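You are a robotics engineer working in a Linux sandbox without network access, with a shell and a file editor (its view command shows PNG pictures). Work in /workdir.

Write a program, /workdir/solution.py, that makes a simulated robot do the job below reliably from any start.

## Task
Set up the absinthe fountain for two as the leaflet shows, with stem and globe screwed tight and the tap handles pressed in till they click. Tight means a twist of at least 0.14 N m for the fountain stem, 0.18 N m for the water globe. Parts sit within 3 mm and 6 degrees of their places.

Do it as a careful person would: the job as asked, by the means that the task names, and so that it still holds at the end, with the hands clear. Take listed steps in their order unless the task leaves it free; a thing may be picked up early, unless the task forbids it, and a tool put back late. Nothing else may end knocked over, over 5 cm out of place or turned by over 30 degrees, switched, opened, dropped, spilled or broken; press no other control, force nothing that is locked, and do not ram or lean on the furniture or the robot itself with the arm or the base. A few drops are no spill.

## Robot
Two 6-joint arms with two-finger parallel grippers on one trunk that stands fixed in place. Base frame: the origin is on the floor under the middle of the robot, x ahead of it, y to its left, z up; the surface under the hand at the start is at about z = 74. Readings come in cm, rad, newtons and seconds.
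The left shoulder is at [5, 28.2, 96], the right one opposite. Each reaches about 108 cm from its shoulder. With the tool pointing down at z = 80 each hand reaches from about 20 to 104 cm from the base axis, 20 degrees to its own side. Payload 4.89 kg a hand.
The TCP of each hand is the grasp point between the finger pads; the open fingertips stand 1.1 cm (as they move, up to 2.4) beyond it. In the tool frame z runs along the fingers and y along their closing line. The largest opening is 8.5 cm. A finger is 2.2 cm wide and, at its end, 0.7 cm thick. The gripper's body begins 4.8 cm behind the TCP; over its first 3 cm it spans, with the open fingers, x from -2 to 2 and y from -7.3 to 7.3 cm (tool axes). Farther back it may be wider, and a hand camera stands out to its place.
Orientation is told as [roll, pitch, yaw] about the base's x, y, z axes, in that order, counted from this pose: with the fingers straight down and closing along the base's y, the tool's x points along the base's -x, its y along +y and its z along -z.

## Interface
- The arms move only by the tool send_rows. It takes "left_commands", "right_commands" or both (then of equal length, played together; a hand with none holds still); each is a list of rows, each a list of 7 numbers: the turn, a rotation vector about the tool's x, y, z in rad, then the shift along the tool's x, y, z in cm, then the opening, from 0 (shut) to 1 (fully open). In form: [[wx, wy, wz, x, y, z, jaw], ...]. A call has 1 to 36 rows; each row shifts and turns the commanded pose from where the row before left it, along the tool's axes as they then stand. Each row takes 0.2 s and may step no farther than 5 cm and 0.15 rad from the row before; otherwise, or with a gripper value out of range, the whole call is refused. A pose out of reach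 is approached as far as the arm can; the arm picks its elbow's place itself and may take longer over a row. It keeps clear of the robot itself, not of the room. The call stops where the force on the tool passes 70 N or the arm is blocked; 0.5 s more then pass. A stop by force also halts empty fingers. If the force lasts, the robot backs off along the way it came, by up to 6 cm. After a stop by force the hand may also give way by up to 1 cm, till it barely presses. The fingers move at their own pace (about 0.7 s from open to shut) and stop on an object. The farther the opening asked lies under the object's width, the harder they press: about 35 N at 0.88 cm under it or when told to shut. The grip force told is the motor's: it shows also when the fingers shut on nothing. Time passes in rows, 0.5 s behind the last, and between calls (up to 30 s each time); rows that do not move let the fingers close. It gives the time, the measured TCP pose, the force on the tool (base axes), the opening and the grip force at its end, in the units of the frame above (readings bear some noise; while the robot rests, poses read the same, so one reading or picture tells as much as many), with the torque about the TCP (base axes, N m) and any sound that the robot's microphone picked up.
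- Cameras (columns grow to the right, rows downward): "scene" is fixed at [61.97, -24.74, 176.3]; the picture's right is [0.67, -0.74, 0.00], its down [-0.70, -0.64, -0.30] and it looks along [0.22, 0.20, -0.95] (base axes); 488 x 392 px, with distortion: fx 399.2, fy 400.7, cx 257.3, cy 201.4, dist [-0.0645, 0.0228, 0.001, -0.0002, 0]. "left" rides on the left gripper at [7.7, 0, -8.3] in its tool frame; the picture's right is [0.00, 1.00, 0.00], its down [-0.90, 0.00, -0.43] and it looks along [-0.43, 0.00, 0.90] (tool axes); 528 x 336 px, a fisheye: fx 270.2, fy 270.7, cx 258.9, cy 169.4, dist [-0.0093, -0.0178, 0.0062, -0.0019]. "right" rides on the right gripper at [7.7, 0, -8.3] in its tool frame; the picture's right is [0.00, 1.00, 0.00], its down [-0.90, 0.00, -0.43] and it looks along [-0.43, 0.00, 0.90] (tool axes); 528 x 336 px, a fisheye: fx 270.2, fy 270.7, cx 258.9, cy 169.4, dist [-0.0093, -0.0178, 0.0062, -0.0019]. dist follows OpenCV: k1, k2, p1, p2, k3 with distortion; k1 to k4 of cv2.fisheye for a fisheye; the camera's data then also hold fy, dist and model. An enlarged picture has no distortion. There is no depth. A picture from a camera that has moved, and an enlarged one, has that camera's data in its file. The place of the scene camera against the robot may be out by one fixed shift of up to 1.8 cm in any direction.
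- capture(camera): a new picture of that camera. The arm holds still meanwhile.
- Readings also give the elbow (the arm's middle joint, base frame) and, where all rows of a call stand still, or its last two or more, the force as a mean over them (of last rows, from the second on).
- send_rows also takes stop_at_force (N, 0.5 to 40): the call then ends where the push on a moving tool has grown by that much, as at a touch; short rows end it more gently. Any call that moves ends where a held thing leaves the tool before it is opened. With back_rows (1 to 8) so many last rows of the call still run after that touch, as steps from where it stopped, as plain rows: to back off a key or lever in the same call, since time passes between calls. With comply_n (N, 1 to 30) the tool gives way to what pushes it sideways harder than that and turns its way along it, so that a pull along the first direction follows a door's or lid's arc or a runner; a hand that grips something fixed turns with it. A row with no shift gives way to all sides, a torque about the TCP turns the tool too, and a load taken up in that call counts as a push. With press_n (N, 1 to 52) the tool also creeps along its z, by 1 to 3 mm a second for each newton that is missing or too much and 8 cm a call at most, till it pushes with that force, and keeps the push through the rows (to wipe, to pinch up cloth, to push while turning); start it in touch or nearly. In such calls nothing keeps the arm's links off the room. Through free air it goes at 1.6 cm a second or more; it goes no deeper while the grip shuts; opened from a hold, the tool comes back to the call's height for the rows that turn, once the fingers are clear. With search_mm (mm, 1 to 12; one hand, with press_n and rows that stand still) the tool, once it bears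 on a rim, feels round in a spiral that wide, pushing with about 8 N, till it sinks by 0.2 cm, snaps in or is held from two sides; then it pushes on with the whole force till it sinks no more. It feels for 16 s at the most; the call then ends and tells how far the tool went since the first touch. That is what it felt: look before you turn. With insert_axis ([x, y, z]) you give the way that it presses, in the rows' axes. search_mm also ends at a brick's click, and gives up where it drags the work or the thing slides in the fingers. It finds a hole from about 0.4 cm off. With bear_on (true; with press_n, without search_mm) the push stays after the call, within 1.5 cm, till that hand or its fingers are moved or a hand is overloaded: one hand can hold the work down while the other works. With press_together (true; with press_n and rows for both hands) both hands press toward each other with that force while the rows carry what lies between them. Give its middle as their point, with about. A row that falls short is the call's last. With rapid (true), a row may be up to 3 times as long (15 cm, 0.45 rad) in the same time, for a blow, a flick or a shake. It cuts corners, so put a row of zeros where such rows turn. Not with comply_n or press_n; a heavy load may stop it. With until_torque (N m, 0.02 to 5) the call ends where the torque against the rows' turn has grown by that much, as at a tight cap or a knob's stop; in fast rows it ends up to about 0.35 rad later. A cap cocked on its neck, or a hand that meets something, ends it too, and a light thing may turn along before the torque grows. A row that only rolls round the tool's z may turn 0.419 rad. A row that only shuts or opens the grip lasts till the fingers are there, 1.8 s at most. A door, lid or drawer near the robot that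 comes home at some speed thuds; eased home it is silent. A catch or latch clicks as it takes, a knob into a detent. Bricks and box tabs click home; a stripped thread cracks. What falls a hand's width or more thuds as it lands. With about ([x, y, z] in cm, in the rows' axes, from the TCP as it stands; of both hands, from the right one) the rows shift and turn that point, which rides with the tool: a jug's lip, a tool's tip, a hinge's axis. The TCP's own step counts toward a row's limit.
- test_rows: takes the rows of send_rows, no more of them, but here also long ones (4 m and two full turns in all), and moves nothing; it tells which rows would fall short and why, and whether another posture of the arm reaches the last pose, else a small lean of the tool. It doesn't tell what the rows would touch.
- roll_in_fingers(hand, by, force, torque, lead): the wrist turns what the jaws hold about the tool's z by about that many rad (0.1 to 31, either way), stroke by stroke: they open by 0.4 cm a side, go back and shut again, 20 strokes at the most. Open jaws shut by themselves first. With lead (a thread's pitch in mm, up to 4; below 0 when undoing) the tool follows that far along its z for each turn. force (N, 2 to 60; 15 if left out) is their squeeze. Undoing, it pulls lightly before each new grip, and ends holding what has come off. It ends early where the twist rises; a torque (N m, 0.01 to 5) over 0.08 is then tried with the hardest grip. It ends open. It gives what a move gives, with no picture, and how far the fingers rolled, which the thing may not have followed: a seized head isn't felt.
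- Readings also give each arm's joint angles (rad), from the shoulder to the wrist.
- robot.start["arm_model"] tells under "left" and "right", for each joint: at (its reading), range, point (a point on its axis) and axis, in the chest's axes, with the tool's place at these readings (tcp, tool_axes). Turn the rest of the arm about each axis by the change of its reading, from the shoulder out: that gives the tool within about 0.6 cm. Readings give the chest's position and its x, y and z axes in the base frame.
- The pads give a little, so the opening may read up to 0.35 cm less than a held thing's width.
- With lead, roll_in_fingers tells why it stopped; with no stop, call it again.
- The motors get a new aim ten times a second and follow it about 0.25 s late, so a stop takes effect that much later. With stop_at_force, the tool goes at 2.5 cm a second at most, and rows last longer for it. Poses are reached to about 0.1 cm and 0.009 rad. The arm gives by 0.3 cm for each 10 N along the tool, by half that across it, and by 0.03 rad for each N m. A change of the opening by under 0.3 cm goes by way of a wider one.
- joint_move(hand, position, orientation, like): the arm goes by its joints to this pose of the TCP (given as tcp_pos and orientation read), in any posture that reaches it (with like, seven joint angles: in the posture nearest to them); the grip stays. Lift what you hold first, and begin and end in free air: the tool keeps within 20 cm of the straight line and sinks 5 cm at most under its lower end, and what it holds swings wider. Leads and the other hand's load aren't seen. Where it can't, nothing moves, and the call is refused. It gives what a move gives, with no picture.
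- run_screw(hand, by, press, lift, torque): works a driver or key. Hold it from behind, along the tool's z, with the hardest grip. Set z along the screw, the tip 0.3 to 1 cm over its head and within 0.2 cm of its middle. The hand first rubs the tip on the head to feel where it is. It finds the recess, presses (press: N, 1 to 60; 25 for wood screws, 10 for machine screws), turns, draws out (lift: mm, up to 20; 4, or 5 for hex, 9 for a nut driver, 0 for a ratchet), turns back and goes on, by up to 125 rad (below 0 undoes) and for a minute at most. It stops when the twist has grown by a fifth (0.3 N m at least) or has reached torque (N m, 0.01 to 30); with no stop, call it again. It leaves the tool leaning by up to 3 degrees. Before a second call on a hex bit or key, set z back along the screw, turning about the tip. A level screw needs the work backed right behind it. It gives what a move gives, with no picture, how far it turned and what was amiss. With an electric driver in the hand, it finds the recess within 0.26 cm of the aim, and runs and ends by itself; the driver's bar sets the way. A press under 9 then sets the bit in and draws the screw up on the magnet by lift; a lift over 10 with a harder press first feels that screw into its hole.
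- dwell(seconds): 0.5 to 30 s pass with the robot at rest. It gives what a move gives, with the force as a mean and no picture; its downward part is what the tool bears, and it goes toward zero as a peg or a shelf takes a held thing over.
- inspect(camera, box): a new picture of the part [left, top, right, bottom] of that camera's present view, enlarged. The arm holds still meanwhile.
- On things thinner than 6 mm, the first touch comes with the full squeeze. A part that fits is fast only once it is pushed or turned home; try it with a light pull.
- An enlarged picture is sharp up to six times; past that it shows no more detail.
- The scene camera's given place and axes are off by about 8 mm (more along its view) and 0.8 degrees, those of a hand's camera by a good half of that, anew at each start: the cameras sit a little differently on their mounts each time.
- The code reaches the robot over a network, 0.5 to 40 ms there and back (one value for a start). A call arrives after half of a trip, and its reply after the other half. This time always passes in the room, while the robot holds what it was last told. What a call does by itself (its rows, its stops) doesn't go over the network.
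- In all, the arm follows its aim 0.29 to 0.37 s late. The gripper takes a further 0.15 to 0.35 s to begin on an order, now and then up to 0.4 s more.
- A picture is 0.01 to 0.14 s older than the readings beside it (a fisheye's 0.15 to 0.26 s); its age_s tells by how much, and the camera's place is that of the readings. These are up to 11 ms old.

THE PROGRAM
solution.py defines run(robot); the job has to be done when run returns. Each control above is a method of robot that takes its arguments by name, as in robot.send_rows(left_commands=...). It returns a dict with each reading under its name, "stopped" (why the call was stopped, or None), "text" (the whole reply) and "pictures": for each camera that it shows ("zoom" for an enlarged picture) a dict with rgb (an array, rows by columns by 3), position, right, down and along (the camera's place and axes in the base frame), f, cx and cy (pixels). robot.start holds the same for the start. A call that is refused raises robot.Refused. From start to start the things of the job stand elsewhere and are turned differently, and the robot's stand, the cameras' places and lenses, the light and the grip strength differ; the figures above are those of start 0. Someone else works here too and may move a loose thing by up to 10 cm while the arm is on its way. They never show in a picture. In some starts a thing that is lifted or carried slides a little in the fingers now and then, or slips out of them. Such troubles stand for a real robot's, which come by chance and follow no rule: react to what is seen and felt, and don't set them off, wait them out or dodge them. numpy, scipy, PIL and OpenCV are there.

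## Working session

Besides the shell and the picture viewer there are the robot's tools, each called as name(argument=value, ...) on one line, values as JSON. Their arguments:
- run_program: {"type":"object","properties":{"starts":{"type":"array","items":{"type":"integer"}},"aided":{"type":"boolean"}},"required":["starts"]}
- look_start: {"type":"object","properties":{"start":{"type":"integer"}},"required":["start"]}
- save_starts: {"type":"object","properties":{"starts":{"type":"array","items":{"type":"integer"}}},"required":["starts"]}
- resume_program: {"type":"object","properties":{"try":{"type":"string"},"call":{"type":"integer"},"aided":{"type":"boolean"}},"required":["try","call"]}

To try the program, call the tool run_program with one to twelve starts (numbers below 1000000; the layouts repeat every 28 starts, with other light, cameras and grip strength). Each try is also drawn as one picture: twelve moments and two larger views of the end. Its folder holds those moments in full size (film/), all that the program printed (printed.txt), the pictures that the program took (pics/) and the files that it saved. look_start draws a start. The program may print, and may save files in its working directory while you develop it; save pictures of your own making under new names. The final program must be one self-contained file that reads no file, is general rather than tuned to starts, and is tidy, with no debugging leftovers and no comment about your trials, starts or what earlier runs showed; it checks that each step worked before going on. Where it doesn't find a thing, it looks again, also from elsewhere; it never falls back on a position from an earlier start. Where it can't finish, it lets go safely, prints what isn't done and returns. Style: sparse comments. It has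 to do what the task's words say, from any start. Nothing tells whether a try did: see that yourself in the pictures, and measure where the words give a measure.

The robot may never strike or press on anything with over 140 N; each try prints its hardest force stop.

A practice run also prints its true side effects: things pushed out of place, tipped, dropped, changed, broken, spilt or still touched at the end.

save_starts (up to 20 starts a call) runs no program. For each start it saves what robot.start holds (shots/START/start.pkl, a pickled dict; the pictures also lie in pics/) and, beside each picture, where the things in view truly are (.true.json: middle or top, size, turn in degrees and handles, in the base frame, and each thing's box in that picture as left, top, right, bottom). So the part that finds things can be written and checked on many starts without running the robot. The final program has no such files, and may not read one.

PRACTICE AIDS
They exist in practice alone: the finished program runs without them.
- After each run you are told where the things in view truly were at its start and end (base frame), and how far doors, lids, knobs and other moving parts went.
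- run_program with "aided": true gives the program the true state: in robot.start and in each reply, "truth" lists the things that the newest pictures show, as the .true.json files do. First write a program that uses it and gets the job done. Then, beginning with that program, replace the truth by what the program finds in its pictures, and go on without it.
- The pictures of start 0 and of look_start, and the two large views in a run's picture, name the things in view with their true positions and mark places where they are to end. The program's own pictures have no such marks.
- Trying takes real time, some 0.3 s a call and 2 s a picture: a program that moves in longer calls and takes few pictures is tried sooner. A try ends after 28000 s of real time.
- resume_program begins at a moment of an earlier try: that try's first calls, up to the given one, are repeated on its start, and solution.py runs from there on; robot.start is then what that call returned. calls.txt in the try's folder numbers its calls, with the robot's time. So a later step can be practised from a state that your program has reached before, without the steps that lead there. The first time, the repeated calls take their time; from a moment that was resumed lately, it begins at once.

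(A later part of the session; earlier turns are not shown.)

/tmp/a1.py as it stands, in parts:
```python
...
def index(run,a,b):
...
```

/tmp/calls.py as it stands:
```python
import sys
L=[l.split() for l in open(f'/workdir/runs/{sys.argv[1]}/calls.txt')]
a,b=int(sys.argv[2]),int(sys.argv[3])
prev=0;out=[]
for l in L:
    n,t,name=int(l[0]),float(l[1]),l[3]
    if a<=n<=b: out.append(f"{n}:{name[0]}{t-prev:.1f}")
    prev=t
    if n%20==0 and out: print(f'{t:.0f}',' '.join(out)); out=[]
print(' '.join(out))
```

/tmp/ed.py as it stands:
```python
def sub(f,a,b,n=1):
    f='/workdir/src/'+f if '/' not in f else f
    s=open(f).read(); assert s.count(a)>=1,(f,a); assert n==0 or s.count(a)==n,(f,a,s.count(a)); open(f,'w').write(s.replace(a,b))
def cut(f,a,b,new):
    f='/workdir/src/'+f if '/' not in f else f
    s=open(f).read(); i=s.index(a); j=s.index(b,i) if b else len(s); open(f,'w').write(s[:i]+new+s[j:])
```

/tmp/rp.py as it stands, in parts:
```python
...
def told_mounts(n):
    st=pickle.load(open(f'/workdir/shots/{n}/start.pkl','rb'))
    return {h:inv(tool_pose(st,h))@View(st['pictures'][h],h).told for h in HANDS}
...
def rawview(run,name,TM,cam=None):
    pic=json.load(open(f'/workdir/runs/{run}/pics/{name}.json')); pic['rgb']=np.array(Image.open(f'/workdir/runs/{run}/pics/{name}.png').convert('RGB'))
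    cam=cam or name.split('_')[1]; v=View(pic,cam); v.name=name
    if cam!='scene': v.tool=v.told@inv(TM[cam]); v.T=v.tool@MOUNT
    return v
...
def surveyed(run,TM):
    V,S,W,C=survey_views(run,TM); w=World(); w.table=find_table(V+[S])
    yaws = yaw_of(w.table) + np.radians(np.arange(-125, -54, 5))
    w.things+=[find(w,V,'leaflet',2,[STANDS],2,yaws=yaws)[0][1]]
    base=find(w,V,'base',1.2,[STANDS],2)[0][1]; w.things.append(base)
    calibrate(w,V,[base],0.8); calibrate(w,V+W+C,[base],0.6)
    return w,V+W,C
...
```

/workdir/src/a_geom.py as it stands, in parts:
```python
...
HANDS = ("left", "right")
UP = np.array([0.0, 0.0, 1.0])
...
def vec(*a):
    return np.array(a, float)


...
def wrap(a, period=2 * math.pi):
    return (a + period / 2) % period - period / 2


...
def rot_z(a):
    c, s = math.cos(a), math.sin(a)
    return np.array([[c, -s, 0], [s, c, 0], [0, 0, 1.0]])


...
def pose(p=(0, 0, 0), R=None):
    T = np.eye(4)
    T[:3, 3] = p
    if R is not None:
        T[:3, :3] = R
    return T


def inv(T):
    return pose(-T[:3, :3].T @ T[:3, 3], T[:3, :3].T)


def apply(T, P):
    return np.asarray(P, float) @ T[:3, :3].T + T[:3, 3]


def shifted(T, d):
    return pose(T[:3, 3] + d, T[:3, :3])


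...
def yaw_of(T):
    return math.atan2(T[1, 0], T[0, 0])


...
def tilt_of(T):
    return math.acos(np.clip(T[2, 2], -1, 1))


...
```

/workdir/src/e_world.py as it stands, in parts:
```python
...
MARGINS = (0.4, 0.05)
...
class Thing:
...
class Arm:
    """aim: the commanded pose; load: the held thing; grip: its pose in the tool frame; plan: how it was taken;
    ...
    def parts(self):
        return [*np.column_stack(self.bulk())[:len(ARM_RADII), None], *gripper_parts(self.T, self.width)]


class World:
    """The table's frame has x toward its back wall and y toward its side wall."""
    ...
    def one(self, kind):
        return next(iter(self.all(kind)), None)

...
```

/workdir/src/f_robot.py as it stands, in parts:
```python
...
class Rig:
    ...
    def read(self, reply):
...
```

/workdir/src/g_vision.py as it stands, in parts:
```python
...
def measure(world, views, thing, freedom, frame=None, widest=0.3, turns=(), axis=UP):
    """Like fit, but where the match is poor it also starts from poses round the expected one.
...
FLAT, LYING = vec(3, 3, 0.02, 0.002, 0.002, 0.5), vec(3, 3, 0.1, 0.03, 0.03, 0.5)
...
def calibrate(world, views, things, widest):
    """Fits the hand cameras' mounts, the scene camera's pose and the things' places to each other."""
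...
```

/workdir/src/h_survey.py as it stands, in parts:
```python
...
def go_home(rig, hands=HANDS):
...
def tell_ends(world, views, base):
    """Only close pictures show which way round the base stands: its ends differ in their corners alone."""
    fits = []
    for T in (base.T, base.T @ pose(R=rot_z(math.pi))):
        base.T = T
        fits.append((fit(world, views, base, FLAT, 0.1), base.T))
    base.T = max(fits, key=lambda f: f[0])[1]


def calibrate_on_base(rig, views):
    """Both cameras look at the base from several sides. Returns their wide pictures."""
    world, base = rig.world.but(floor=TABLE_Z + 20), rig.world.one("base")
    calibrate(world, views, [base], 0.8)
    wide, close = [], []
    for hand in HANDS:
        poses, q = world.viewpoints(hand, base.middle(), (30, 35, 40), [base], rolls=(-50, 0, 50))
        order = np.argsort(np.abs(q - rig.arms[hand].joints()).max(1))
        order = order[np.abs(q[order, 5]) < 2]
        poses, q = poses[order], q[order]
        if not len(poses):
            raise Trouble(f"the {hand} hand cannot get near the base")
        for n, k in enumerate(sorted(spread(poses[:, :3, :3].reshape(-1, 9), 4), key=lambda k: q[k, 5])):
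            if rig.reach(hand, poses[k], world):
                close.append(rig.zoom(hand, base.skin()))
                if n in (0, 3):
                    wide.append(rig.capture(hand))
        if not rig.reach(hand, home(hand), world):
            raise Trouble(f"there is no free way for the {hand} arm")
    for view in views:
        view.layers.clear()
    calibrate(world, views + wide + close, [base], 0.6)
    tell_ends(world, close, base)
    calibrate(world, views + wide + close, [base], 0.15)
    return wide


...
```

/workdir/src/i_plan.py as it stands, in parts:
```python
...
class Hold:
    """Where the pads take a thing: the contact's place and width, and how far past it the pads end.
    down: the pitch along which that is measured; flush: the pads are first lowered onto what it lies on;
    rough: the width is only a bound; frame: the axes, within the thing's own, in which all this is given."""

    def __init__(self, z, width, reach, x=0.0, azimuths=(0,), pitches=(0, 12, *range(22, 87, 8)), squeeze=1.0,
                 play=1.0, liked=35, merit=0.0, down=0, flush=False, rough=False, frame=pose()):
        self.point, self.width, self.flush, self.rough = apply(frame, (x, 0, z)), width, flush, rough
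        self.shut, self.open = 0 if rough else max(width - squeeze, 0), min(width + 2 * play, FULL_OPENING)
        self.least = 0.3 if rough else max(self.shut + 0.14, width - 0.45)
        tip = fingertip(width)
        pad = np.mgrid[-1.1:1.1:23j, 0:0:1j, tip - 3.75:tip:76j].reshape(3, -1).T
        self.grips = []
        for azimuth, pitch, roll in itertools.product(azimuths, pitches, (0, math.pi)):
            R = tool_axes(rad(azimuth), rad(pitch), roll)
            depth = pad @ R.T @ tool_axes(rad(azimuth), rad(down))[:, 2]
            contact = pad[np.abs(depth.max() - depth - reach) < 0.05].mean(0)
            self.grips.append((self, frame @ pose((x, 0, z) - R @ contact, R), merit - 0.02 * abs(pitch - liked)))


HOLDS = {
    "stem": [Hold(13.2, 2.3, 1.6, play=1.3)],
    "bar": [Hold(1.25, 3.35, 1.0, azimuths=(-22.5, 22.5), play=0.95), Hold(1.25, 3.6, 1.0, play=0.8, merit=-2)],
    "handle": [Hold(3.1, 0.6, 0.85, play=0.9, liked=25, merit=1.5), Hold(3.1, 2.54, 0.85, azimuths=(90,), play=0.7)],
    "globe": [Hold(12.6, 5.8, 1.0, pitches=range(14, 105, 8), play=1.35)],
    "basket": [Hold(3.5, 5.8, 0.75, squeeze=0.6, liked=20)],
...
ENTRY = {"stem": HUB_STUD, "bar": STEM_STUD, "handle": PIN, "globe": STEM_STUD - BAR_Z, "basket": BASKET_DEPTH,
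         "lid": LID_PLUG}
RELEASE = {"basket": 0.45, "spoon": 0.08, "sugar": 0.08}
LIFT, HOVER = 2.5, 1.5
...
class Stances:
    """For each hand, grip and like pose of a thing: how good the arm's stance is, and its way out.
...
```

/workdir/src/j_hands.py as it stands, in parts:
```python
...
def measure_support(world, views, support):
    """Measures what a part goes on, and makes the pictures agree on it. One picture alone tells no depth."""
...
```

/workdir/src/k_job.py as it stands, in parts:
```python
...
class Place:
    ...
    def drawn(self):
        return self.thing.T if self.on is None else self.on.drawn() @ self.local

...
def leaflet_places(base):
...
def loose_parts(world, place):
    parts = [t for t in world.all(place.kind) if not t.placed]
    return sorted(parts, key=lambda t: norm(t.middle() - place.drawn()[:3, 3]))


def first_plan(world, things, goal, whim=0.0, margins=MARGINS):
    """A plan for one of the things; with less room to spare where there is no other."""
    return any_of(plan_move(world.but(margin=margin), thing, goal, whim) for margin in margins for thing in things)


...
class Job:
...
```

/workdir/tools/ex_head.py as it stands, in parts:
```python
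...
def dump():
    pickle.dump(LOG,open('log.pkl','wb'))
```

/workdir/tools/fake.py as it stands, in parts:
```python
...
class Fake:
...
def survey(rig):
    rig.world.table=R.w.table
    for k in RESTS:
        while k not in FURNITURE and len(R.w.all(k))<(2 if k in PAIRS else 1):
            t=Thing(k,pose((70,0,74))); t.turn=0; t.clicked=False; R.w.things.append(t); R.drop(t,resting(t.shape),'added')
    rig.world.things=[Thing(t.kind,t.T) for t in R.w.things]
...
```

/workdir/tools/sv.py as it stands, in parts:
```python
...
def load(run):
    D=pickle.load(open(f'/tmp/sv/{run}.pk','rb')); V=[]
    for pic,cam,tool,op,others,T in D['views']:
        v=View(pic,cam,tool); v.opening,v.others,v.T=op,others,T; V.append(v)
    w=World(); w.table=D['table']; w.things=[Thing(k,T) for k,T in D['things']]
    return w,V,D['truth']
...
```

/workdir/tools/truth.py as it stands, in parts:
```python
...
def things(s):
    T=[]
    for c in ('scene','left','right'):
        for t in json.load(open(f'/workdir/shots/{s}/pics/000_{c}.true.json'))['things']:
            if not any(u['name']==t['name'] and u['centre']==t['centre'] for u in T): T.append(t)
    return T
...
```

View /workdir/view/b61.png

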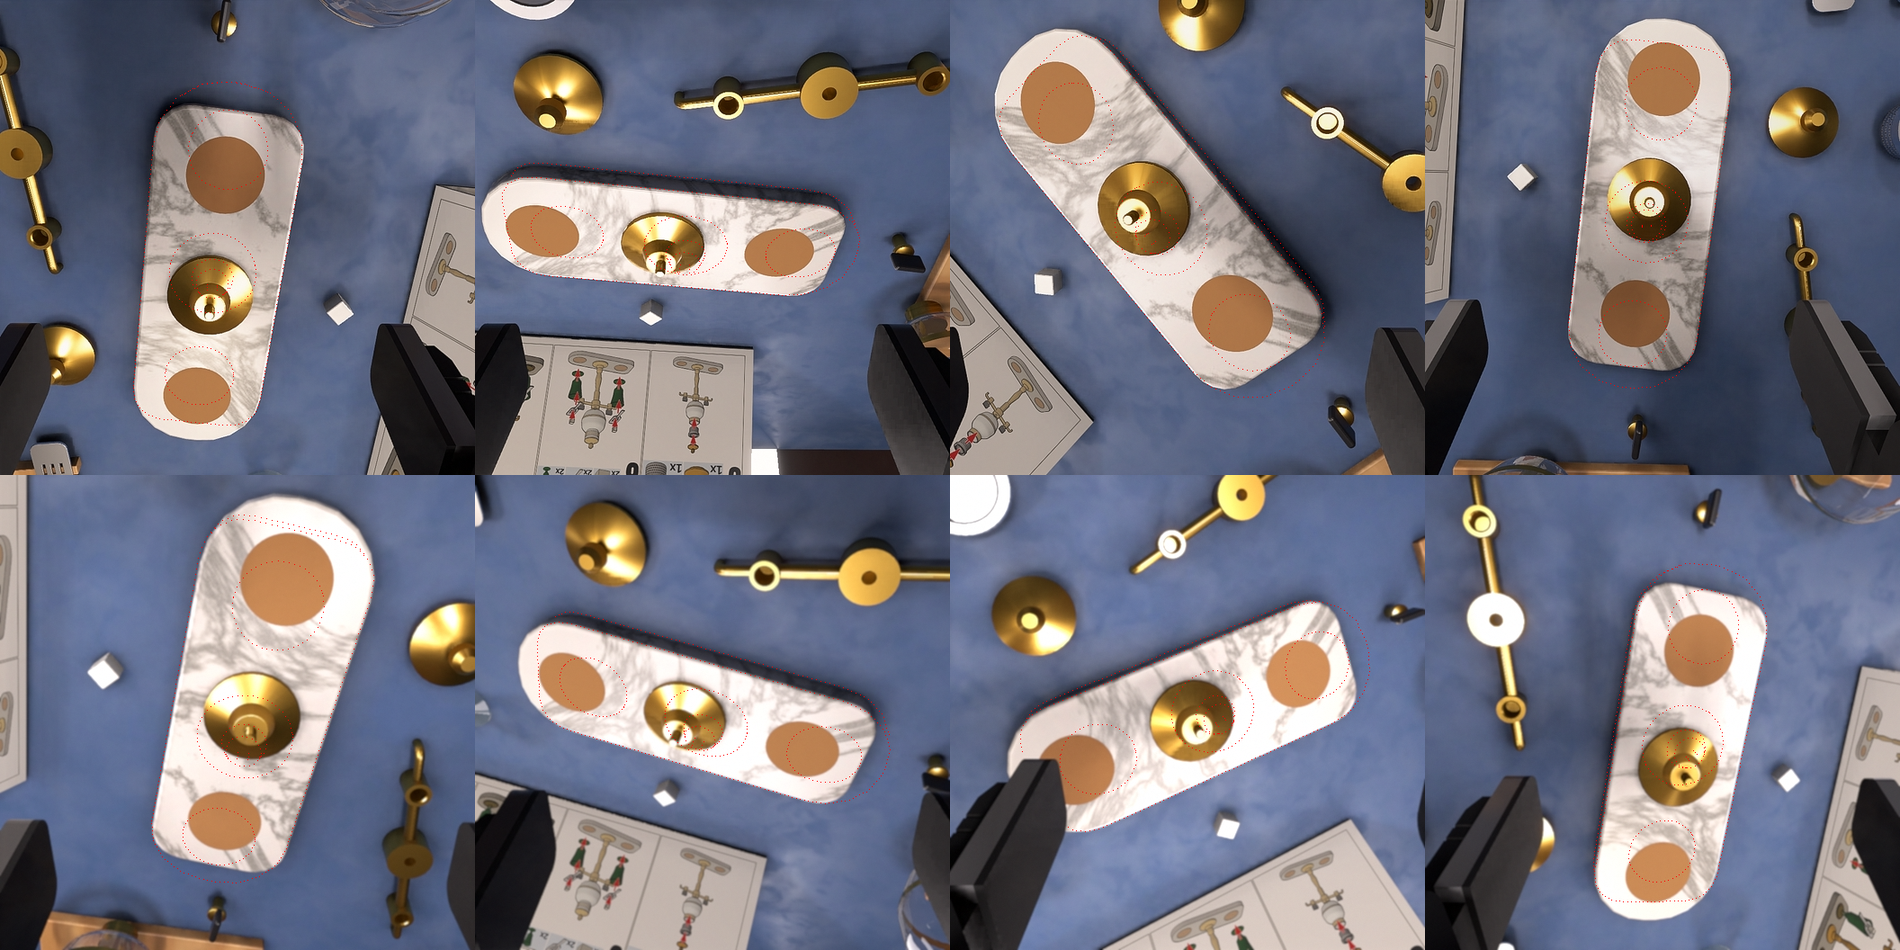

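```bash
cd /workdir; sed -n 75,250p src/i_plan.py; python /tmp/calls.py 039_start61 1 130
```

```text
    for k, aside in sorted(ways, key=lambda way: widths[way[0]] + 8 * abs(way[1]) + whim * rng.normal()):
        frame = inv(thing.T) @ pose(centre + across[k] * (spans[k].max() - widths[k] / 2), rot_z(azimuths[k]))
        reach = min(centre[2] - skin[:, 2].min() - 0.15, 1.3)
        if widths[k] < 6.5 and reach > 0.4:
            yield Hold(0, widths[k], reach + fingertip(widths[k]) - fingertip(0.7 * widths[k]),
                       aside * thing.shape.radius, (0, 180), range(5, 76, 10), play=0.5, rough=True, frame=frame)


def lift_of(thing):
    """A long thing that lies sags between the pads, and is lifted higher."""
    return 7.0 if thing.lies() and thing.kind in TWIST else LIFT


def alike(T, shape):
    """The poses in which the shape looks as it does at T."""
    count = shape.turns or 24
    return np.array([T @ pose(R=rot_z(2 * math.pi * k / count)) for k in range(count)])


def aligned(T, reference, shape):
    """Of the poses that look like T, the one nearest the reference."""
    a = yaw_of(inv(T) @ reference)
    return T @ pose(R=rot_z(a - wrap(a, 2 * math.pi / shape.turns) if shape.turns else a))


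def room_along(world, hand, poses, ways, opening, near, skip=()):
    """The slack at five points of straight ways that start at the poses; negative where the arm cannot follow."""
    T = np.repeat(poses[:, None], 5, 1)
    T[..., :3, 3] += np.reshape(ways, (-1, 1, 3)) * vec(0, 0.15, 0.35, 0.6, 1)[:, None]
    q = joints_for(hand, T).reshape(len(poses), 5, 6)
    free = (joint_room(q).min(1) > 0.02 + 0.15 * world.margin) & (np.abs(np.diff(q, axis=1)).max((1, 2)) < 0.5)
    room = np.full((len(poses), 5), -99.0)
    for k in np.array_split(np.flatnonzero(free), 1 + free.sum() // 60) if free.any() else ():
        room[k] = world.slack(hand, q[k].reshape(-1, 6), opening, skip, near=near).reshape(-1, 5)
    return room


def ways_out(world, hand, tools, opening, near):
    """For tool poses at a thing: the best way to draw the open fingers off it, and the slack on that way."""
    back, each = -tools[:, :3, 2], np.arange(len(tools))
    ways = 7 * unit([back, back + UP, back * [1, 1, 0] + 0.25 * UP])
    rooms = np.array([room_along(world, hand, tools, way, opening, near) for way in ways])
    best = (rooms[..., 1:].min(-1) + vec(0.1, 0, 0)[:, None]).argmax(0)
    return ways[best, each], rooms[best, each].min(-1)


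class Stances:
    """For each hand, grip and like pose of a thing: how good the arm's stance is, and its way out.
    start: where given, only the hands and grips count that can take the thing from those stances."""

    def __init__(self, world, thing, T, rise, grips=None, start=None):
        self.grips = start.grips if start else grips or grips_on(thing)
        self.merits = np.array([[merit] for _, _, merit in self.grips])
        self.poses, self.rise = alike(T, thing.shape), rise
        self.tools = np.array([self.poses @ G for _, G, _ in self.grips])
        self.score = np.full((2, *self.tools.shape[:2]), -np.inf)
        self.way_out = np.zeros((*self.score.shape, 3))
        actual, thing.T = thing.T, T
        near, holds = world.touching(thing), dict.fromkeys(hold for hold, _, _ in self.grips)
        for (h, hand), hold in itertools.product(enumerate(HANDS), holds):
            q = joints_for(hand, self.tools).reshape(*self.tools.shape[:2], 6)
            usable = joint_room(q) > 0.04 + 0.2 * world.margin
            if start:
                usable &= np.isfinite(start.score[h]).any(-1, keepdims=True)
            g, k = np.nonzero(usable & np.array([[grip[0] is hold] for grip in self.grips]))
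            held = room_along(world, hand, self.tools[g, k], rise * UP, hold.width, near, [thing]).min(1)
            g, k, held = (a[held > world.margin] for a in (g, k, held))
            self.way_out[h, g, k], room = ways_out(world, hand, self.tools[g, k], hold.open, near)
            room = np.minimum(held, room)
            ease = np.minimum(room, 2) + 2 * np.minimum(joint_room(q[g, k]), 0.55)
            self.score[h, g, k] = np.where(room > world.margin, ease, -np.inf)
        thing.T = actual

    def any(self):
        return np.isfinite(self.score).any()

    def arcs(self):
        """For a round thing: over how many turns, clockwise from each, the grip stays good."""
        good = np.isfinite(self.score)
        return np.cumprod([np.roll(good, n, -1) for n in range(1, 10)], 0).sum(0) * good

    def worth(self, twisting):
        worth, arcs = self.score + self.merits, self.arcs()
        return np.where((arcs >= 3) & (self.merits > -2), worth + 0.45 * arcs, -np.inf) if twisting else worth

    def rule_out(self, h, g, k):
        """Drops a stance and those close to it."""
        self.score[h, np.einsum("gkij,ij->gk", self.tools[..., :3, :3], self.tools[g, k, :3, :3]) > 2.8] = -np.inf


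class Plan:
    """One grip (the thing's pose in the tool frame) from the thing's pose at the start to a goal."""

    def __init__(self, thing, start, end, h, g, j, k):
        self.thing, self.hand, self.hold, self.grip = thing, HANDS[h], start.grips[g][0], inv(start.grips[g][1])
        self.start, self.goal, self.way_in, self.final = start.poses[j], end.poses[k], start.way_out[h, g, j], False


def any_of(plans):
    return next(filter(None, plans), None)


def best_plan(world, thing, start, end, whim, twisting=False):
    """The best grip that suits both ends and has free ways. whim: how much chance may add to a grip's worth."""
    luck = whim * np.random.default_rng(round(100 * whim)).normal(size=(*start.score.shape[:2], 1))
    for _ in range(8):
        total = end.worth(twisting) + luck + (0 if end is start else start.score.max(-1, keepdims=True))
        if not np.isfinite(total.max()):
            break
        h, g, k = np.unravel_index(total.argmax(), total.shape)
        j = k if end is start else start.score[h, g].argmax()
        plan = Plan(thing, start, end, h, g, j, k)
        hand, grasp, load = plan.hand, start.tools[g, j], apply(plan.grip, thing.shape.skin)
        lifted, arrival = shifted(grasp, start.rise * UP), shifted(end.tools[g, k], end.rise * UP)
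        if world.route(hand, world.arms[hand].T, shifted(grasp, plan.way_in), plan.hold.open) is None:
            start.rule_out(h, g, j)
        elif end is not start and world.route(hand, lifted, arrival, plan.hold.width, load, [thing]) is None:
            end.rule_out(h, g, k)
        else:
            return plan
    return None


def free_spots(world, thing, count):
    """Places on the table with room round them, between the arms and near the thing."""
    cells = table_cells(world, 3) + TABLE_Z * UP
    others = [t for t in world.standing() if t is not thing]
    gap = world.distance(cells + UP, np.full(len(cells), 15.0), others, floor=False)
    gap = np.minimum(gap, world.from_rim(cells)) - np.ptp(thing.shape.box[:, 0]) / 2
    far = distance.cdist(cells[:, :2], [(62, 0), thing.middle()[:2], arm_foot("left")[:2], arm_foot("right")[:2]])
    merit = np.minimum(gap, 5) - far[:, :2] @ (0.08, 0.03) - 0.25 * np.maximum(far[:, 2:].min(1) - 82, 0)
    merit[gap < 0.8] = -np.inf
    for _ in range(count):
        if np.isfinite(merit.max()):
            spot = cells[merit.argmax()]
            merit[np.linalg.norm(cells - spot, axis=1) < 10] = -np.inf
            yield spot


def plan_aside(world, thing, start, onward, whim, later):
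    """A grip that stands the thing on a free spot, from which one of the onward grips can take it later."""
    for spot in free_spots(world, thing, 8) if start.any() and np.isfinite(onward).any() else ():
        for first in range(0, 24 // len(start.poses), 2):
            T = pose(spot, rot_z(first * TURN))
            if np.isfinite(Stances(later, thing, T, LIFT).score + onward).any():
                plan = best_plan(world, thing, start, Stances(world, thing, T, LIFT, start=start), whim)
                if plan is not None:
                    return plan
    return None


def plan_laid(world, thing, start, R, height, whim):
    """A grip that sets the thing on a free spot, tilted as R is and, if it can, with its top toward a hand."""
    hands = [hand for hand, score in zip(HANDS, start.score) if np.isfinite(score).any()]
    top = R[:, 2] if abs(R[2, 2]) < 0.97 else R[:, 0]
    for spot, lean, hand in itertools.product(free_spots(world, thing, 3), (math.pi, 2.2, -2.2, 1.4, -1.4, 0), hands):
        way = spot - arm_foot(hand)
        turn = rot_z(math.atan2(way[1], way[0]) + lean - math.atan2(top[1], top[0]))
        T = shifted(resting(thing.shape, rotvec(turn @ R), height), spot)
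        plan = best_plan(world, thing, start, Stances(world, thing, T, LIFT, start=start), whim)
        if plan is not None:
            return plan
    return None


def righted(thing, hold):
    """Attitudes and heights to which a turn about the hold's closing line brings a thing nearer to standing."""
    R, tilt, across = thing.T[:3, :3], tilt_of(thing.T), (thing.T @ hold.grips[0][1])[:3, 1]
    if not thing.lies():
        return [(R, 0.0), (R, 0.8)]
    axes = [axis for axis in (across, -across) if np.cross(R[:, 2], UP) @ axis > -0.1 and abs(axis @ R[:, 2]) < 0.15]
    return [(rot((tilt - rad(left)) * axis) @ R, height) for left, height in RIGHTING.get(thing.kind, [])
            for axis in axes if rad(left) < tilt - 0.7]


def plan_rough(world, thing, whim):
26 1:s1.9 2:s1.9 3:c0.0 4:c0.1 5:s2.7 6:c0.0 7:c0.1 8:s3.6 9:c0.1 10:c0.0 11:c0.1 12:s5.2 13:i0.0 14:c0.0 15:s4.1 16:i0.1 17:s3.1 18:i0.0 19:s3.1 20:i0.0
74 21:c0.1 22:s4.9 23:s4.3 24:i0.0 25:c0.1 26:s4.1 27:i0.0 28:s2.9 29:i0.0 30:s3.4 31:i0.0 32:c0.0 33:s5.3 34:c13.1 35:c0.0 36:i0.1 37:i0.0 38:s4.7 39:c0.1 40:s5.3
134 41:c0.0 42:s5.3 43:s5.7 44:c0.0 45:s2.9 46:c0.1 47:s5.7 48:s5.3 49:i0.1 50:s4.5 51:i0.0 52:s5.5 53:s5.8 54:i0.0 55:s4.5 56:i0.1 57:s5.5 58:s4.3 59:i0.0 60:s4.5
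193 61:i0.1 62:s5.5 63:s4.0 64:c0.1 65:s4.5 66:c0.0 67:s5.3 68:s5.7 69:c0.1 70:s2.9 71:c0.0 72:s5.9 73:s4.8 74:i0.0 75:s4.9 76:i0.0 77:s5.5 78:s4.3 79:c0.1 80:s5.3
256 81:c0.0 82:s5.7 83:s5.1 84:c0.1 85:s2.7 86:c0.0 87:s5.3 88:s4.9 89:i0.0 90:s4.9 91:i0.1 92:s4.8 93:s10.5 94:i0.0 95:s4.0 96:s1.3 97:s1.2 98:s2.5 99:s5.3 100:s4.0
291 101:i0.0 102:i0.1 103:s1.7 104:s1.3 105:s1.2 106:s1.3 107:s1.3 108:s3.7 109:s1.5 110:s3.8 111:s5.1 112:s3.9 113:s1.9 114:c0.0 115:c0.1 116:i0.0 117:i0.0 118:s4.8 119:i0.1 120:s3.9
327 121:s1.2 122:s1.5 123:s2.5 124:s5.1 125:s5.1 126:c0.1 127:i0.0 128:s1.8 129:s1.3 130:s1.3
```

```bash
cd /workdir; export OMP_NUM_THREADS=1; python - <<'E'
exec(open('/tmp/ed.py').read())
sub('h_survey.py','''    """Only close pictures show which way round the base stands: its ends differ in their corners alone."""
    fits = []
    for T in (base.T, base.T @ pose(R=rot_z(math.pi))):
        base.T = T
        fits.append((fit(world, views, base, FLAT, 0.1), base.T))
''','''    """Only close pictures show which way round the base stands: its ends differ in their corners alone.
    Its long sides match however far it is slid along them, so several such places are tried."""
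    fits, start = [], base.T
    for slide, yaw in itertools.product(range(-3, 4), (0, math.pi)):
        base.T = start @ pose((slide, 0, 0), rot_z(yaw))
        fits.append((fit(world, views, base, FLAT, 0.4), base.T))
''')
sub('h_survey.py','''    calibrate(world, views + wide + close, [base], 0.15)''','''    calibrate(world, views + wide + close, [base], 0.3)''')
E
cat > /tmp/be2.py <<'E'
import sys,time
exec(open('/tmp/rp.py').read())
for a in sys.argv[1:]:
    run,n=a,int(a.split('start')[1])
    w,V,C=surveyed(run,told_mounts(n)); base=w.one('base'); S=[]; _f=fit
    def fit(*a,**k):
        s=_f(*a,**k); S.append(round(float(s),2)); return s
    t=time.time(); tell_ends(w,C,base); t=time.time()-t; fit=_f
    calibrate(w,V+C,[base],0.3)
    print(n,S,f'{t:.1f}s',base.T[:3,3].round(2),round(math.degrees(yaw_of(base.T)),1),round(fit(w,C,base,FLAT,0.1),2),flush=True)
    pickle.dump((w.table,[(t.kind,t.T) for t in w.things],{h:w.arms[h].mount for h in HANDS}),open(f'/tmp/sv{n}.pk','wb'))
E
ls -d runs/*start88 runs/*start43 runs/*start45
(timeout 60 python /tmp/be2.py 039_start62 $(basename $(ls -d runs/*start88|tail -1)) > /tmp/be62.txt 2>&1 &) ; timeout 60 python /tmp/be2.py 039_start61
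cat > /tmp/hy.py <<'E'
exec(open('/tmp/rp.py').read())
run,n='039_start61',61; TM=told_mounts(n)
w=World(); w.table,th,M=pickle.load(open(f'/tmp/sv{n}.pk','rb')); w.things=[Thing(k,T) for k,T in th]
P=leaflet_places(w.one('base'))
for p in P[:2]: p.thing=Thing(p.kind,p.drawn()); p.thing.placed=True; w.things.append(p.thing)
hold=HOLDS['handle'][1]; h=Thing('handle',pose()); w.things.append(h)
for a,b in (('342_zoom','343_zoom'),('346_zoom','347_zoom')):
    V=[rawview(run,a,TM,'left'),rawview(run,b,TM,'right')]
    for v in V: v.T=v.tool@M[v.camera]
    V[0].opening=2.5; V[1].opening=8.5; arm=Arm('left'); arm.T=V[0].tool; arm.opening=arm.width=2.5; V[1].others=arm.parts()
    T=min((arm.T@inv(G) for _,G,_ in hold.grips),key=tilt_of); h.T=T
    measure_support(w,V,P[1].thing)
    frame=pose(apply(T,hold.point),arm.T[:3,:3])
    for k in (0.025,0.06,0.1,0.2):
        h.T=T; s=measure(w,V,h,vec(0.4,0.06,0.4,k,0.12,k),frame)
        print(a,k,round(s,2),'yaw',round(math.degrees(wrap(yaw_of(h.T)-yaw_of(P[1].thing.T),math.pi)),1),'tilt',round(math.degrees(tilt_of(h.T)),1),h.T[:3,3].round(2),'nominal',round(math.degrees(wrap(yaw_of(T)-yaw_of(P[1].thing.T),math.pi)),1))
E
timeout 40 python /tmp/hy.py; cat /tmp/be62.txt; sed -n 262,306p src/i_plan.py
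```

```text
runs/028_start43
runs/028_start45
runs/028_start88
runs/030_start45
runs/031_start45
61 [0.58, 0.69, 0.58, 0.7, 0.57, 0.69, 0.32, 0.28, 0.28, 0.25, 0.27, 0.24, 0.25, 0.23] 2.1s [83.48  6.06 74.02] -97.0 0.71
342_zoom 0.025 0.54 yaw 0.4 tilt 0.8 [83.98 12.39 97.17] nominal 0.5
342_zoom 0.06 0.54 yaw 0.0 tilt 0.9 [83.98 12.39 97.17] nominal 0.5
342_zoom 0.1 0.54 yaw -0.5 tilt 1.0 [83.98 12.38 97.17] nominal 0.5
342_zoom 0.2 0.55 yaw -1.4 tilt 1.0 [83.98 12.39 97.17] nominal 0.5
346_zoom 0.025 0.5 yaw 0.4 tilt 0.4 [84.08 12.39 95.95] nominal 0.5
346_zoom 0.06 0.51 yaw -0.2 tilt 0.5 [84.08 12.39 95.95] nominal 0.5
346_zoom 0.1 0.51 yaw -2.0 tilt 0.6 [84.09 12.39 95.95] nominal 0.5
346_zoom 0.2 0.51 yaw -3.6 tilt 0.6 [84.09 12.39 95.95] nominal 0.5
62 [0.27, 0.3, 0.3, 0.34, 0.72, 0.59, 0.72, 0.59, 0.72, 0.6, 0.29, 0.27, 0.26, 0.24] 2.1s [95.12  4.33 74.04] 75.8 0.72

def arrivals(world, thing, goal):
    """The stances at the thing's place, and how good each hand and grip is there."""
    end = Stances(world, thing, shifted(goal, RELEASE.get(thing.kind, 0) * UP), ENTRY.get(thing.kind, 0) + HOVER)
    return end, end.worth(thing.kind in TWIST).max(-1, keepdims=True)


def plan_move(world, thing, goal, whim=0.0):
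    """A grip that takes the thing to its goal, or else to a spot from which another grip does."""
    start, (end, onward) = Stances(world, thing, thing.T, lift_of(thing)), arrivals(world, thing, goal)
    plan = best_plan(world, thing, start, end, whim, thing.kind in TWIST)
    if plan is not None:
        plan.final = True
    elif np.isfinite(onward).any():
        plan = plan_aside(world, thing, start, onward, whim, world)
        if plan is None and thing.lies():
            plan = plan_laid(world, thing, start, thing.T[:3, :3], 0.0, whim)
    return plan


def plan_again(world, thing, whim, both_ways):
    """A grip on a part that sits on its place; both_ways: with room to turn it a little to either side."""
    stances = Stances(world, thing, thing.T, 0.0)
    if both_ways:
        stances.score = np.min([np.roll(stances.score, n, -1) for n in (-1, 0, 1)], 0)
    return best_plan(world, thing, stances, stances, whim, thing.kind in TWIST and not both_ways)


def best_turn(world, arm, goal, rise):
    """Of the poses that look like the goal, the one to which the hand best brings its load as it sits."""
    stances = Stances(world, arm.load, goal, rise, [(arm.plan.hold, inv(arm.grip), 0.0)])
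    worth = (stances.score + 0.2 * stances.arcs())[HANDS.index(arm.hand), 0]
    if not np.isfinite(worth).any():
        raise Trouble(f"the {arm.load.kind} cannot be put down as it sits in the fingers")
    return stances.poses[np.argmax(worth - [0.5 * angle_between(T, arm.T) for T in stances.tools[0]])]


def free_arc(world, arm, axis):
    """How far the hand can turn its load clockwise about an upright axis, with the fingers shut or open."""
    poses = np.array([turned(arm.T, -k * TURN * UP, axis) for k in range(10)])
    near, hold = world.touching(arm.load), arm.plan.hold
    free = np.r_[True, np.abs(np.diff(joints_for(arm.hand, poses), axis=0)).max(1) < 0.7]
    for opening in (hold.width, hold.open):
        free &= room_along(world, arm.hand, poses, -0.6 * UP, opening, near, [arm.load]).min(1) > world.margin / 2
    return TURN * np.cumprod(free[1:]).sum()
```

```bash
cd /workdir; export OMP_NUM_THREADS=1; cat /tmp/be62.txt; python - <<'E'
exec(open('/tmp/ed.py').read())
sub('i_plan.py','''    rough: the width is only a bound; frame: the axes, within the thing's own, in which all this is given."""
''','''    rough: the width is only a bound; askew: the pads do not turn the thing square to them;
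    frame: the axes, within the thing's own, in which all this is given."""
''')
sub('i_plan.py','''flush=False, rough=False, frame=pose()):
        self.point, self.width, self.flush, self.rough = apply(frame, (x, 0, z)), width, flush, rough
''','''flush=False, rough=False, askew=False, frame=pose()):
        self.point, self.width, self.flush, self.rough, self.askew = apply(frame, (x, 0, z)), width, flush, rough, askew
''')
sub('i_plan.py','''merit=1.5), Hold(3.1, 2.54, 0.85, azimuths=(90,), play=0.7)],''','''merit=1.5),
               Hold(3.1, 2.54, 0.85, azimuths=(90,), play=0.7, merit=-1.5, askew=True)],''')
sub('i_plan.py','''    """The stances at the thing's place, and how good each hand and grip is there."""
    end = Stances(world, thing, shifted(goal, RELEASE.get(thing.kind, 0) * UP), ENTRY.get(thing.kind, 0) + HOVER)
''','''    """The stances at the thing's place, and how good each hand and grip is there.
    A grip that may leave it askew counts only where room is scarce."""
    end = Stances(world, thing, shifted(goal, RELEASE.get(thing.kind, 0) * UP), ENTRY.get(thing.kind, 0) + HOVER)
    if world.margin > MARGINS[-1]:
        end.score[:, [hold.askew for hold, _, _ in end.grips]] = -np.inf
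''')
E
grep -n "print\|argv" tools/fake.py | cut -c1-260
(timeout 100 python tools/fake.py -v 5 0 1 2 > /tmp/f1.txt 2>&1 &); timeout 100 python tools/fake.py -v 6 3 4 7 > /tmp/f2.txt 2>&1; cat /tmp/f1.txt /tmp/f2.txt | cut -c1-330 | head -130
```

```text
62 [0.27, 0.3, 0.3, 0.34, 0.72, 0.59, 0.72, 0.59, 0.72, 0.6, 0.29, 0.27, 0.26, 0.24] 2.1s [95.12  4.33 74.04] 75.8 0.72
88 [0.24, 0.26, 0.26, 0.28, 0.61, 0.71, 0.61, 0.71, 0.61, 0.71, 0.32, 0.28, 0.28, 0.26] 2.1s [82.95 -7.93 74.06] -180.0 0.71
18:        b=w.one('base').T; print('  base',b[:2,3].round(),round(math.degrees(yaw_of(b))))
20:VERB='-v' in sys.argv; DIST='-d' in sys.argv
63:                if norm(r[:3])>0.15 or norm(r[3:6])>5: print('  REFUSED',norm(r[:3]),norm(r[3:6])); raise s.Refused('row too long')
65:                if joint_room(q)[0]<0: print('  OUT OF REACH',h,T[:3,3],q); s.cmd[h]=before; stopped='blocked'; break
71:                        if t.kind=='globe' and '-b' in sys.argv and ((d>0 and s.tq[h]>0.2 and s.drag<0.1) or (d<0 and s.drag>0)):
90:                        if u is not s.hold[h] and (h,u) not in s.hits and (d:=(u.distance(P,rr)-rr).min())<-0.05: s.hits.add((h,u)); print('  HIT',h,u.kind,round(d,2),'call',s.calls,TAG[0])
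92:                    if (P[:,2]-rr).min()<73.97: print('  HIT table',TAG[0])
101:            if s.w.from_rim(P).min()>2 and s.w.distance(P,np.full(len(P),3.),[u for u in s.w.things if u is not t],False).min()>2: t.T=t.rest=T; print('  *',why,t.kind,c[:2].round(),f'tilt {math.degrees(tilt_of(T)):.0f}'); return
134:        if VERB: print('   ',name,f'{R.t:.0f}s cpu {time.process_time()-t0:.1f}',r if name=='vantage' else '')
139:for n in [int(a) for a in sys.argv[1:] if a[0]!='-']:
140:    R=Fake(n); LINE=[]; CPU=collections.Counter(); t0=time.process_time(); print(f'== {n}',flush=True)
142:    except Exception: traceback.print_exc()
144:    print(' ',' '.join(LINE)); print(f'  gap {R.gap:.1f} sim {R.t:.0f}s calls {R.calls} pics {R.pics} cpu {time.process_time()-t0:.0f}s',{k:round(v) for k,v in CPU.items() if v>5},'OFF' if off else 'OK',off or '',flush=True)
== 5
    go_home 0s cpu 0.0 
    plan_move 0s cpu 0.2 
    plan_move 0s cpu 0.1 
    plan_move 0s cpu 0.2 
    plan_move 0s cpu 0.4 
    plan_move 0s cpu 0.5 
    plan_move 0s cpu 0.5 
    plan_move 0s cpu 0.7 
    plan_move 0s cpu 0.4 
    plan_move 0s cpu 0.3 
    plan_move 0s cpu 0.2 
    plan_move 0s cpu 0.1 
    plan_move 0s cpu 0.3 
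    plan_move 0s cpu 0.1 
    trapped_parts 0s cpu 4.0 
    take 12s cpu 0.1 
    go_home 14s cpu 0.0 
    vantage 23s cpu 0.1 True
    let_go 34s cpu 0.0 
    set_down 34s cpu 0.2 
    go_home 44s cpu 0.1 
    plan_move 44s cpu 0.3 
    take 54s cpu 0.1 
    vantage 66s cpu 0.1 True
    put 74s cpu 0.2 
    screw 242s cpu 0.7 
    let_go 247s cpu 0.0 
    go_home 253s cpu 0.0 
    vantage 257s cpu 0.0 True
    vantage 261s cpu 0.1 True
    go_home 269s cpu 0.0 
    go_home 269s cpu 0.0 
    plan_move 269s cpu 0.2 
    take 280s cpu 0.1 
    vantage 290s cpu 0.0 True
    put 302s cpu 0.2 
    let_go 307s cpu 0.0 
    go_home 316s cpu 0.0 
    plan_move 316s cpu 0.1 
    take 327s cpu 0.1 
    vantage 343s cpu 0.0 True
    put 352s cpu 0.3 
    press 354s cpu 0.0 
    let_go 358s cpu 0.0 
    go_home 368s cpu 0.1 
    plan_move 368s cpu 0.2 
    take 379s cpu 0.1 
    vantage 392s cpu 0.0 True
    put 401s cpu 0.3 
    press 403s cpu 0.0 
    let_go 407s cpu 0.0 
    go_home 416s cpu 0.0 
    plan_move 416s cpu 0.3 
    take 427s cpu 0.1 
    vantage 439s cpu 0.0 True
    put 446s cpu 0.3 
    screw 609s cpu 0.7 
    let_go 614s cpu 0.0 
    go_home 618s cpu 0.0 
    vantage 621s cpu 0.0 True
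    vantage 625s cpu 0.0 True
    go_home 632s cpu 0.0 
    go_home 632s cpu 0.0 
    vantage 635s cpu 0.0 True
    vantage 639s cpu 0.0 True
    go_home 646s cpu 0.0 
    go_home 646s cpu 0.0 
    plan_move 646s cpu 0.4 
    take 658s cpu 0.1 
    vantage 671s cpu 0.0 True
    put 681s cpu 0.2 
    let_go 686s cpu 0.0 
    go_home 694s cpu 0.0 
    plan_move 694s cpu 0.4 
    take 705s cpu 0.1 
    vantage 716s cpu 0.0 True
    put 722s cpu 0.2 
    let_go 727s cpu 0.0 
    go_home 735s cpu 0.0 
    plan_move 735s cpu 0.7 
    take 747s cpu 0.1 
    vantage 763s cpu 0.1 True
    put 767s cpu 0.6 
    let_go 772s cpu 0.0 
    go_home 781s cpu 0.1 
    plan_move 781s cpu 0.4 
    take 792s cpu 0.1 
    vantage 806s cpu 0.1 True
    put 810s cpu 0.3 
    let_go 815s cpu 0.0 
    go_home 825s cpu 0.1 
    plan_move 825s cpu 0.3 
    take 835s cpu 0.1 
    vantage 849s cpu 0.1 True
    put 853s cpu 0.3 
    let_go 858s cpu 0.0 
    go_home 870s cpu 0.1 
    plan_move 870s cpu 0.2 
    take 880s cpu 0.1 
    vantage 893s cpu 0.0 True
    put 897s cpu 0.2 
    let_go 902s cpu 0.0 
    go_home 911s cpu 0.0 
    plan_move 911s cpu 0.2 
    take 922s cpu 0.1 
    vantage 936s cpu 0.1 True
    put 940s cpu 0.3 
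    let_go 945s cpu 0.0 
    go_home 956s cpu 0.1 
    plan_move 956s cpu 0.1 
    take 966s cpu 0.1 
    vantage 977s cpu 0.0 True
    put 981s cpu 0.1 
    let_go 986s cpu 0.0 
    go_home 995s cpu 0.0 
    go_home 995s cpu 0.0 
The fountain is set up.
  sug:R30> ste:L38 a135 bar:L38 han:L12f han:L30 glo:L38 a135 bas:L22 lid:L22 gla:L54 gla:L46 spo:R38 spo:R38 sug:L44 sug:R44
  gap 3.4 sim 995s calls 324 pics 190 cpu 17s {'plan_move': 8} OK 
== 0
    go_home 0s cpu 0.0 
    plan_move 0s cpu 0.2 
    plan_move 0s cpu 0.2 
    plan_move 0s cpu 0.1 
    plan_move 0s cpu 0.2 
    plan_move 0s cpu 0.3 
    plan_move 0s cpu 0.4 
    plan_move 0s cpu 0.2 
    plan_move 0s cpu 0.4 
```

```bash
cd /workdir; export OMP_NUM_THREADS=1; grep -h "==\|han:\|gap\|HIT\|At the\|Not done\|Trace" /tmp/f1.txt /tmp/f2.txt | cut -c1-170
python - <<'E' > /tmp/fk.py
s=open('/workdir/tools/fake.py').read()
print(s[:s.index("for n in [int(a) for a in sys.argv[1:]")])
print('''
for n in [int(a) for a in sys.argv[1:]]:
    R=Fake(n); LINE=[]; CPU=collections.Counter(); job=Job(R); survey(job.rig); go_home(job.rig); w=job.world; P=leaflet_places(w.one('base')); out=[]
    for p in P[:4]:
        things=loose_parts(w,p); t=things[0]
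        if p.kind=='handle':
            for _ in range(3):
                plan=first_plan(w,things,p.drawn())
                if plan is None: out.append('NONE'); break
                G=inv(plan.grip); t=plan.thing
                out.append(f"{plan.hand[0]}{math.degrees(math.acos(-G[2,2])):.0f}{'END' if plan.hold.askew else ''}{'' if plan.final else '>aside'}")
                if plan.final: break
                t.T=plan.goal
        t.T,t.placed=p.drawn(),True
    print(n,*out,end=' | ',flush=True)
''')
E
(timeout 40 python /tmp/fk.py $(seq 0 19) > /tmp/f1.txt 2>&1 &); timeout 40 python /tmp/fk.py $(seq 100 119); echo; sleep 1; cat /tmp/f1.txt
```

```text
== 5
  sug:R30> ste:L38 a135 bar:L38 han:L12f han:L30 glo:L38 a135 bas:L22 lid:L22 gla:L54 gla:L46 spo:R38 spo:R38 sug:L44 sug:R44
  gap 3.4 sim 995s calls 324 pics 190 cpu 17s {'plan_move': 8} OK 
== 0
  ste:L38 a135 bar:L38 han:R22 han:L22 glo:L78 a90 bas:L46 lid:R22 gla:R46 gla:L46 spo:R38 spo:R38 sug:R44 sug:R56f
  gap 2.9 sim 991s calls 334 pics 183 cpu 17s {'plan_move': 8} OK 
== 1
  ste:L38 a135 bar:L38 han:L30 han:L22 glo:L46 a135 bas:L22 lid:L22 gla:L46 gla:R62 spo:L38h1 spo:L38h1 sug:R56f sug:L40
  gap 3.0 sim 957s calls 309 pics 183 cpu 16s {'plan_move': 7} OK 
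== 2
  lid:L38> ste:L38 a135 bar:L38 han:L38 han:L22 glo:L46 a135 bas:L22 lid:L30 gla:R46 gla:L54 spo:R38 spo:R38 sug:R44 sug:R56f
  gap 3.2 sim 999s calls 323 pics 190 cpu 16s {'plan_move': 7} OK 
== 6
  han:R12f> sug:R36> ste:L54 a120 bar:R38 han:L30h1 han:L22> han:R46 glo:L54 a90 bas:L46 lid:L46 gla:L46 gla:R46 spo:L38h1 spo:L38h1 sug:L48 sug:R44
  gap 3.2 sim 1137s calls 382 pics 204 cpu 20s {'plan_move': 10} OK 
== 3
  ste:L38 a135 bar:R38 han:R22 han:L22 glo:L54 a135 bas:R22 lid:R22 gla:R46 gla:R46 spo:R38 spo:R38 sug:R44 sug:L44
  gap 2.8 sim 950s calls 311 pics 183 cpu 18s {'plan_move': 9} OK 
== 4
  sug:R12f> sug:R22f> ste:R38 a135 bar:L30 han:L38 han:L22 glo:R38 a135 bas:R22 lid:L30 gla:L62 gla:L46 spo:L46 spo:L38 sug:L56f sug:L48
  gap 3.5 sim 1026s calls 337 pics 197 cpu 16s {'plan_move': 7} OK 
== 7
  ste:L38 a135 bar:L38 han:R22 han:L22 glo:L38 a120 bas:L22 lid:R22 gla:L54 gla:L54 spo:R38 spo:R38 sug:R40 sug:R56f
  gap 3.1 sim 973s calls 319 pics 183 cpu 15s {'plan_move': 7} OK 
  base [85. -0.] -101
100 r30 l38 |   base [89. 14.] 96
101 l30 l22 |   base [88.  9.] -101
102 l30 l30 |   base [86. -9.] -79
103 r30 l30 |   base [88. -6.] 177
104 l46 l22 |   base [84.  8.] -96
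105 l22 l12 |   base [96. -2.] 65
106 r54 l22>aside r30 |   base [86. -2.] -92
107 l30 l46 |   base [72. -8.] -178
108 l22 l38END>aside l22 |   base [95. 12.] -85
109 l54 l46 |   base [85. -1.] -93
110 l22 r22 |   base [79.  8.] -135
111 l22 l22 |   base [81.  1.] -99
112 l22 l22 |   base [87.  5.] 95
113 l38 l22 |   base [76. -9.] 172
114 l22 l22 |   base [85.  1.] -84
115 r30 l22 |   base [89. 12.] 94
116 l38 l22 |   base [85.  0.] -91
117 l22 l38 |   base [89.  3.] -86
118 l46 l30 |   base [85.  3.] -78
119 l30 l30 | 
0 r22 l22 | 1 l30 l22 | 2 l38 l22 | 3 r22 l22 | 4 l38 l22 | 5 l12 l30 | 6 l38END l22>aside r46 | 7 r22 l22 | 8 l22 l30 | 9 l54 l30 | 10 r22 l22 | 11 l22 l22 | 12 r22 l22 | 13 l30 r30 | 14 l30 l30 | 15 r22 l22 | 16 l30 l46 | 17 l30 l22 | 18 l38 r22 | 19 r22 l22 | 
```

```bash
cd /workdir; cat src/*.py > solution.py; python3 -m py_compile solution.py && md5sum solution.py; awk 'length>120' solution.py | wc -l; rm -rf /tmp/src_bak_2017; cp -r src /tmp/src_bak_2017; pgrep -fa "fake.py|fk.py|be2.py"
```

```text
15d13b18d6291af202c1738b1de01ac8  solution.py
0
```

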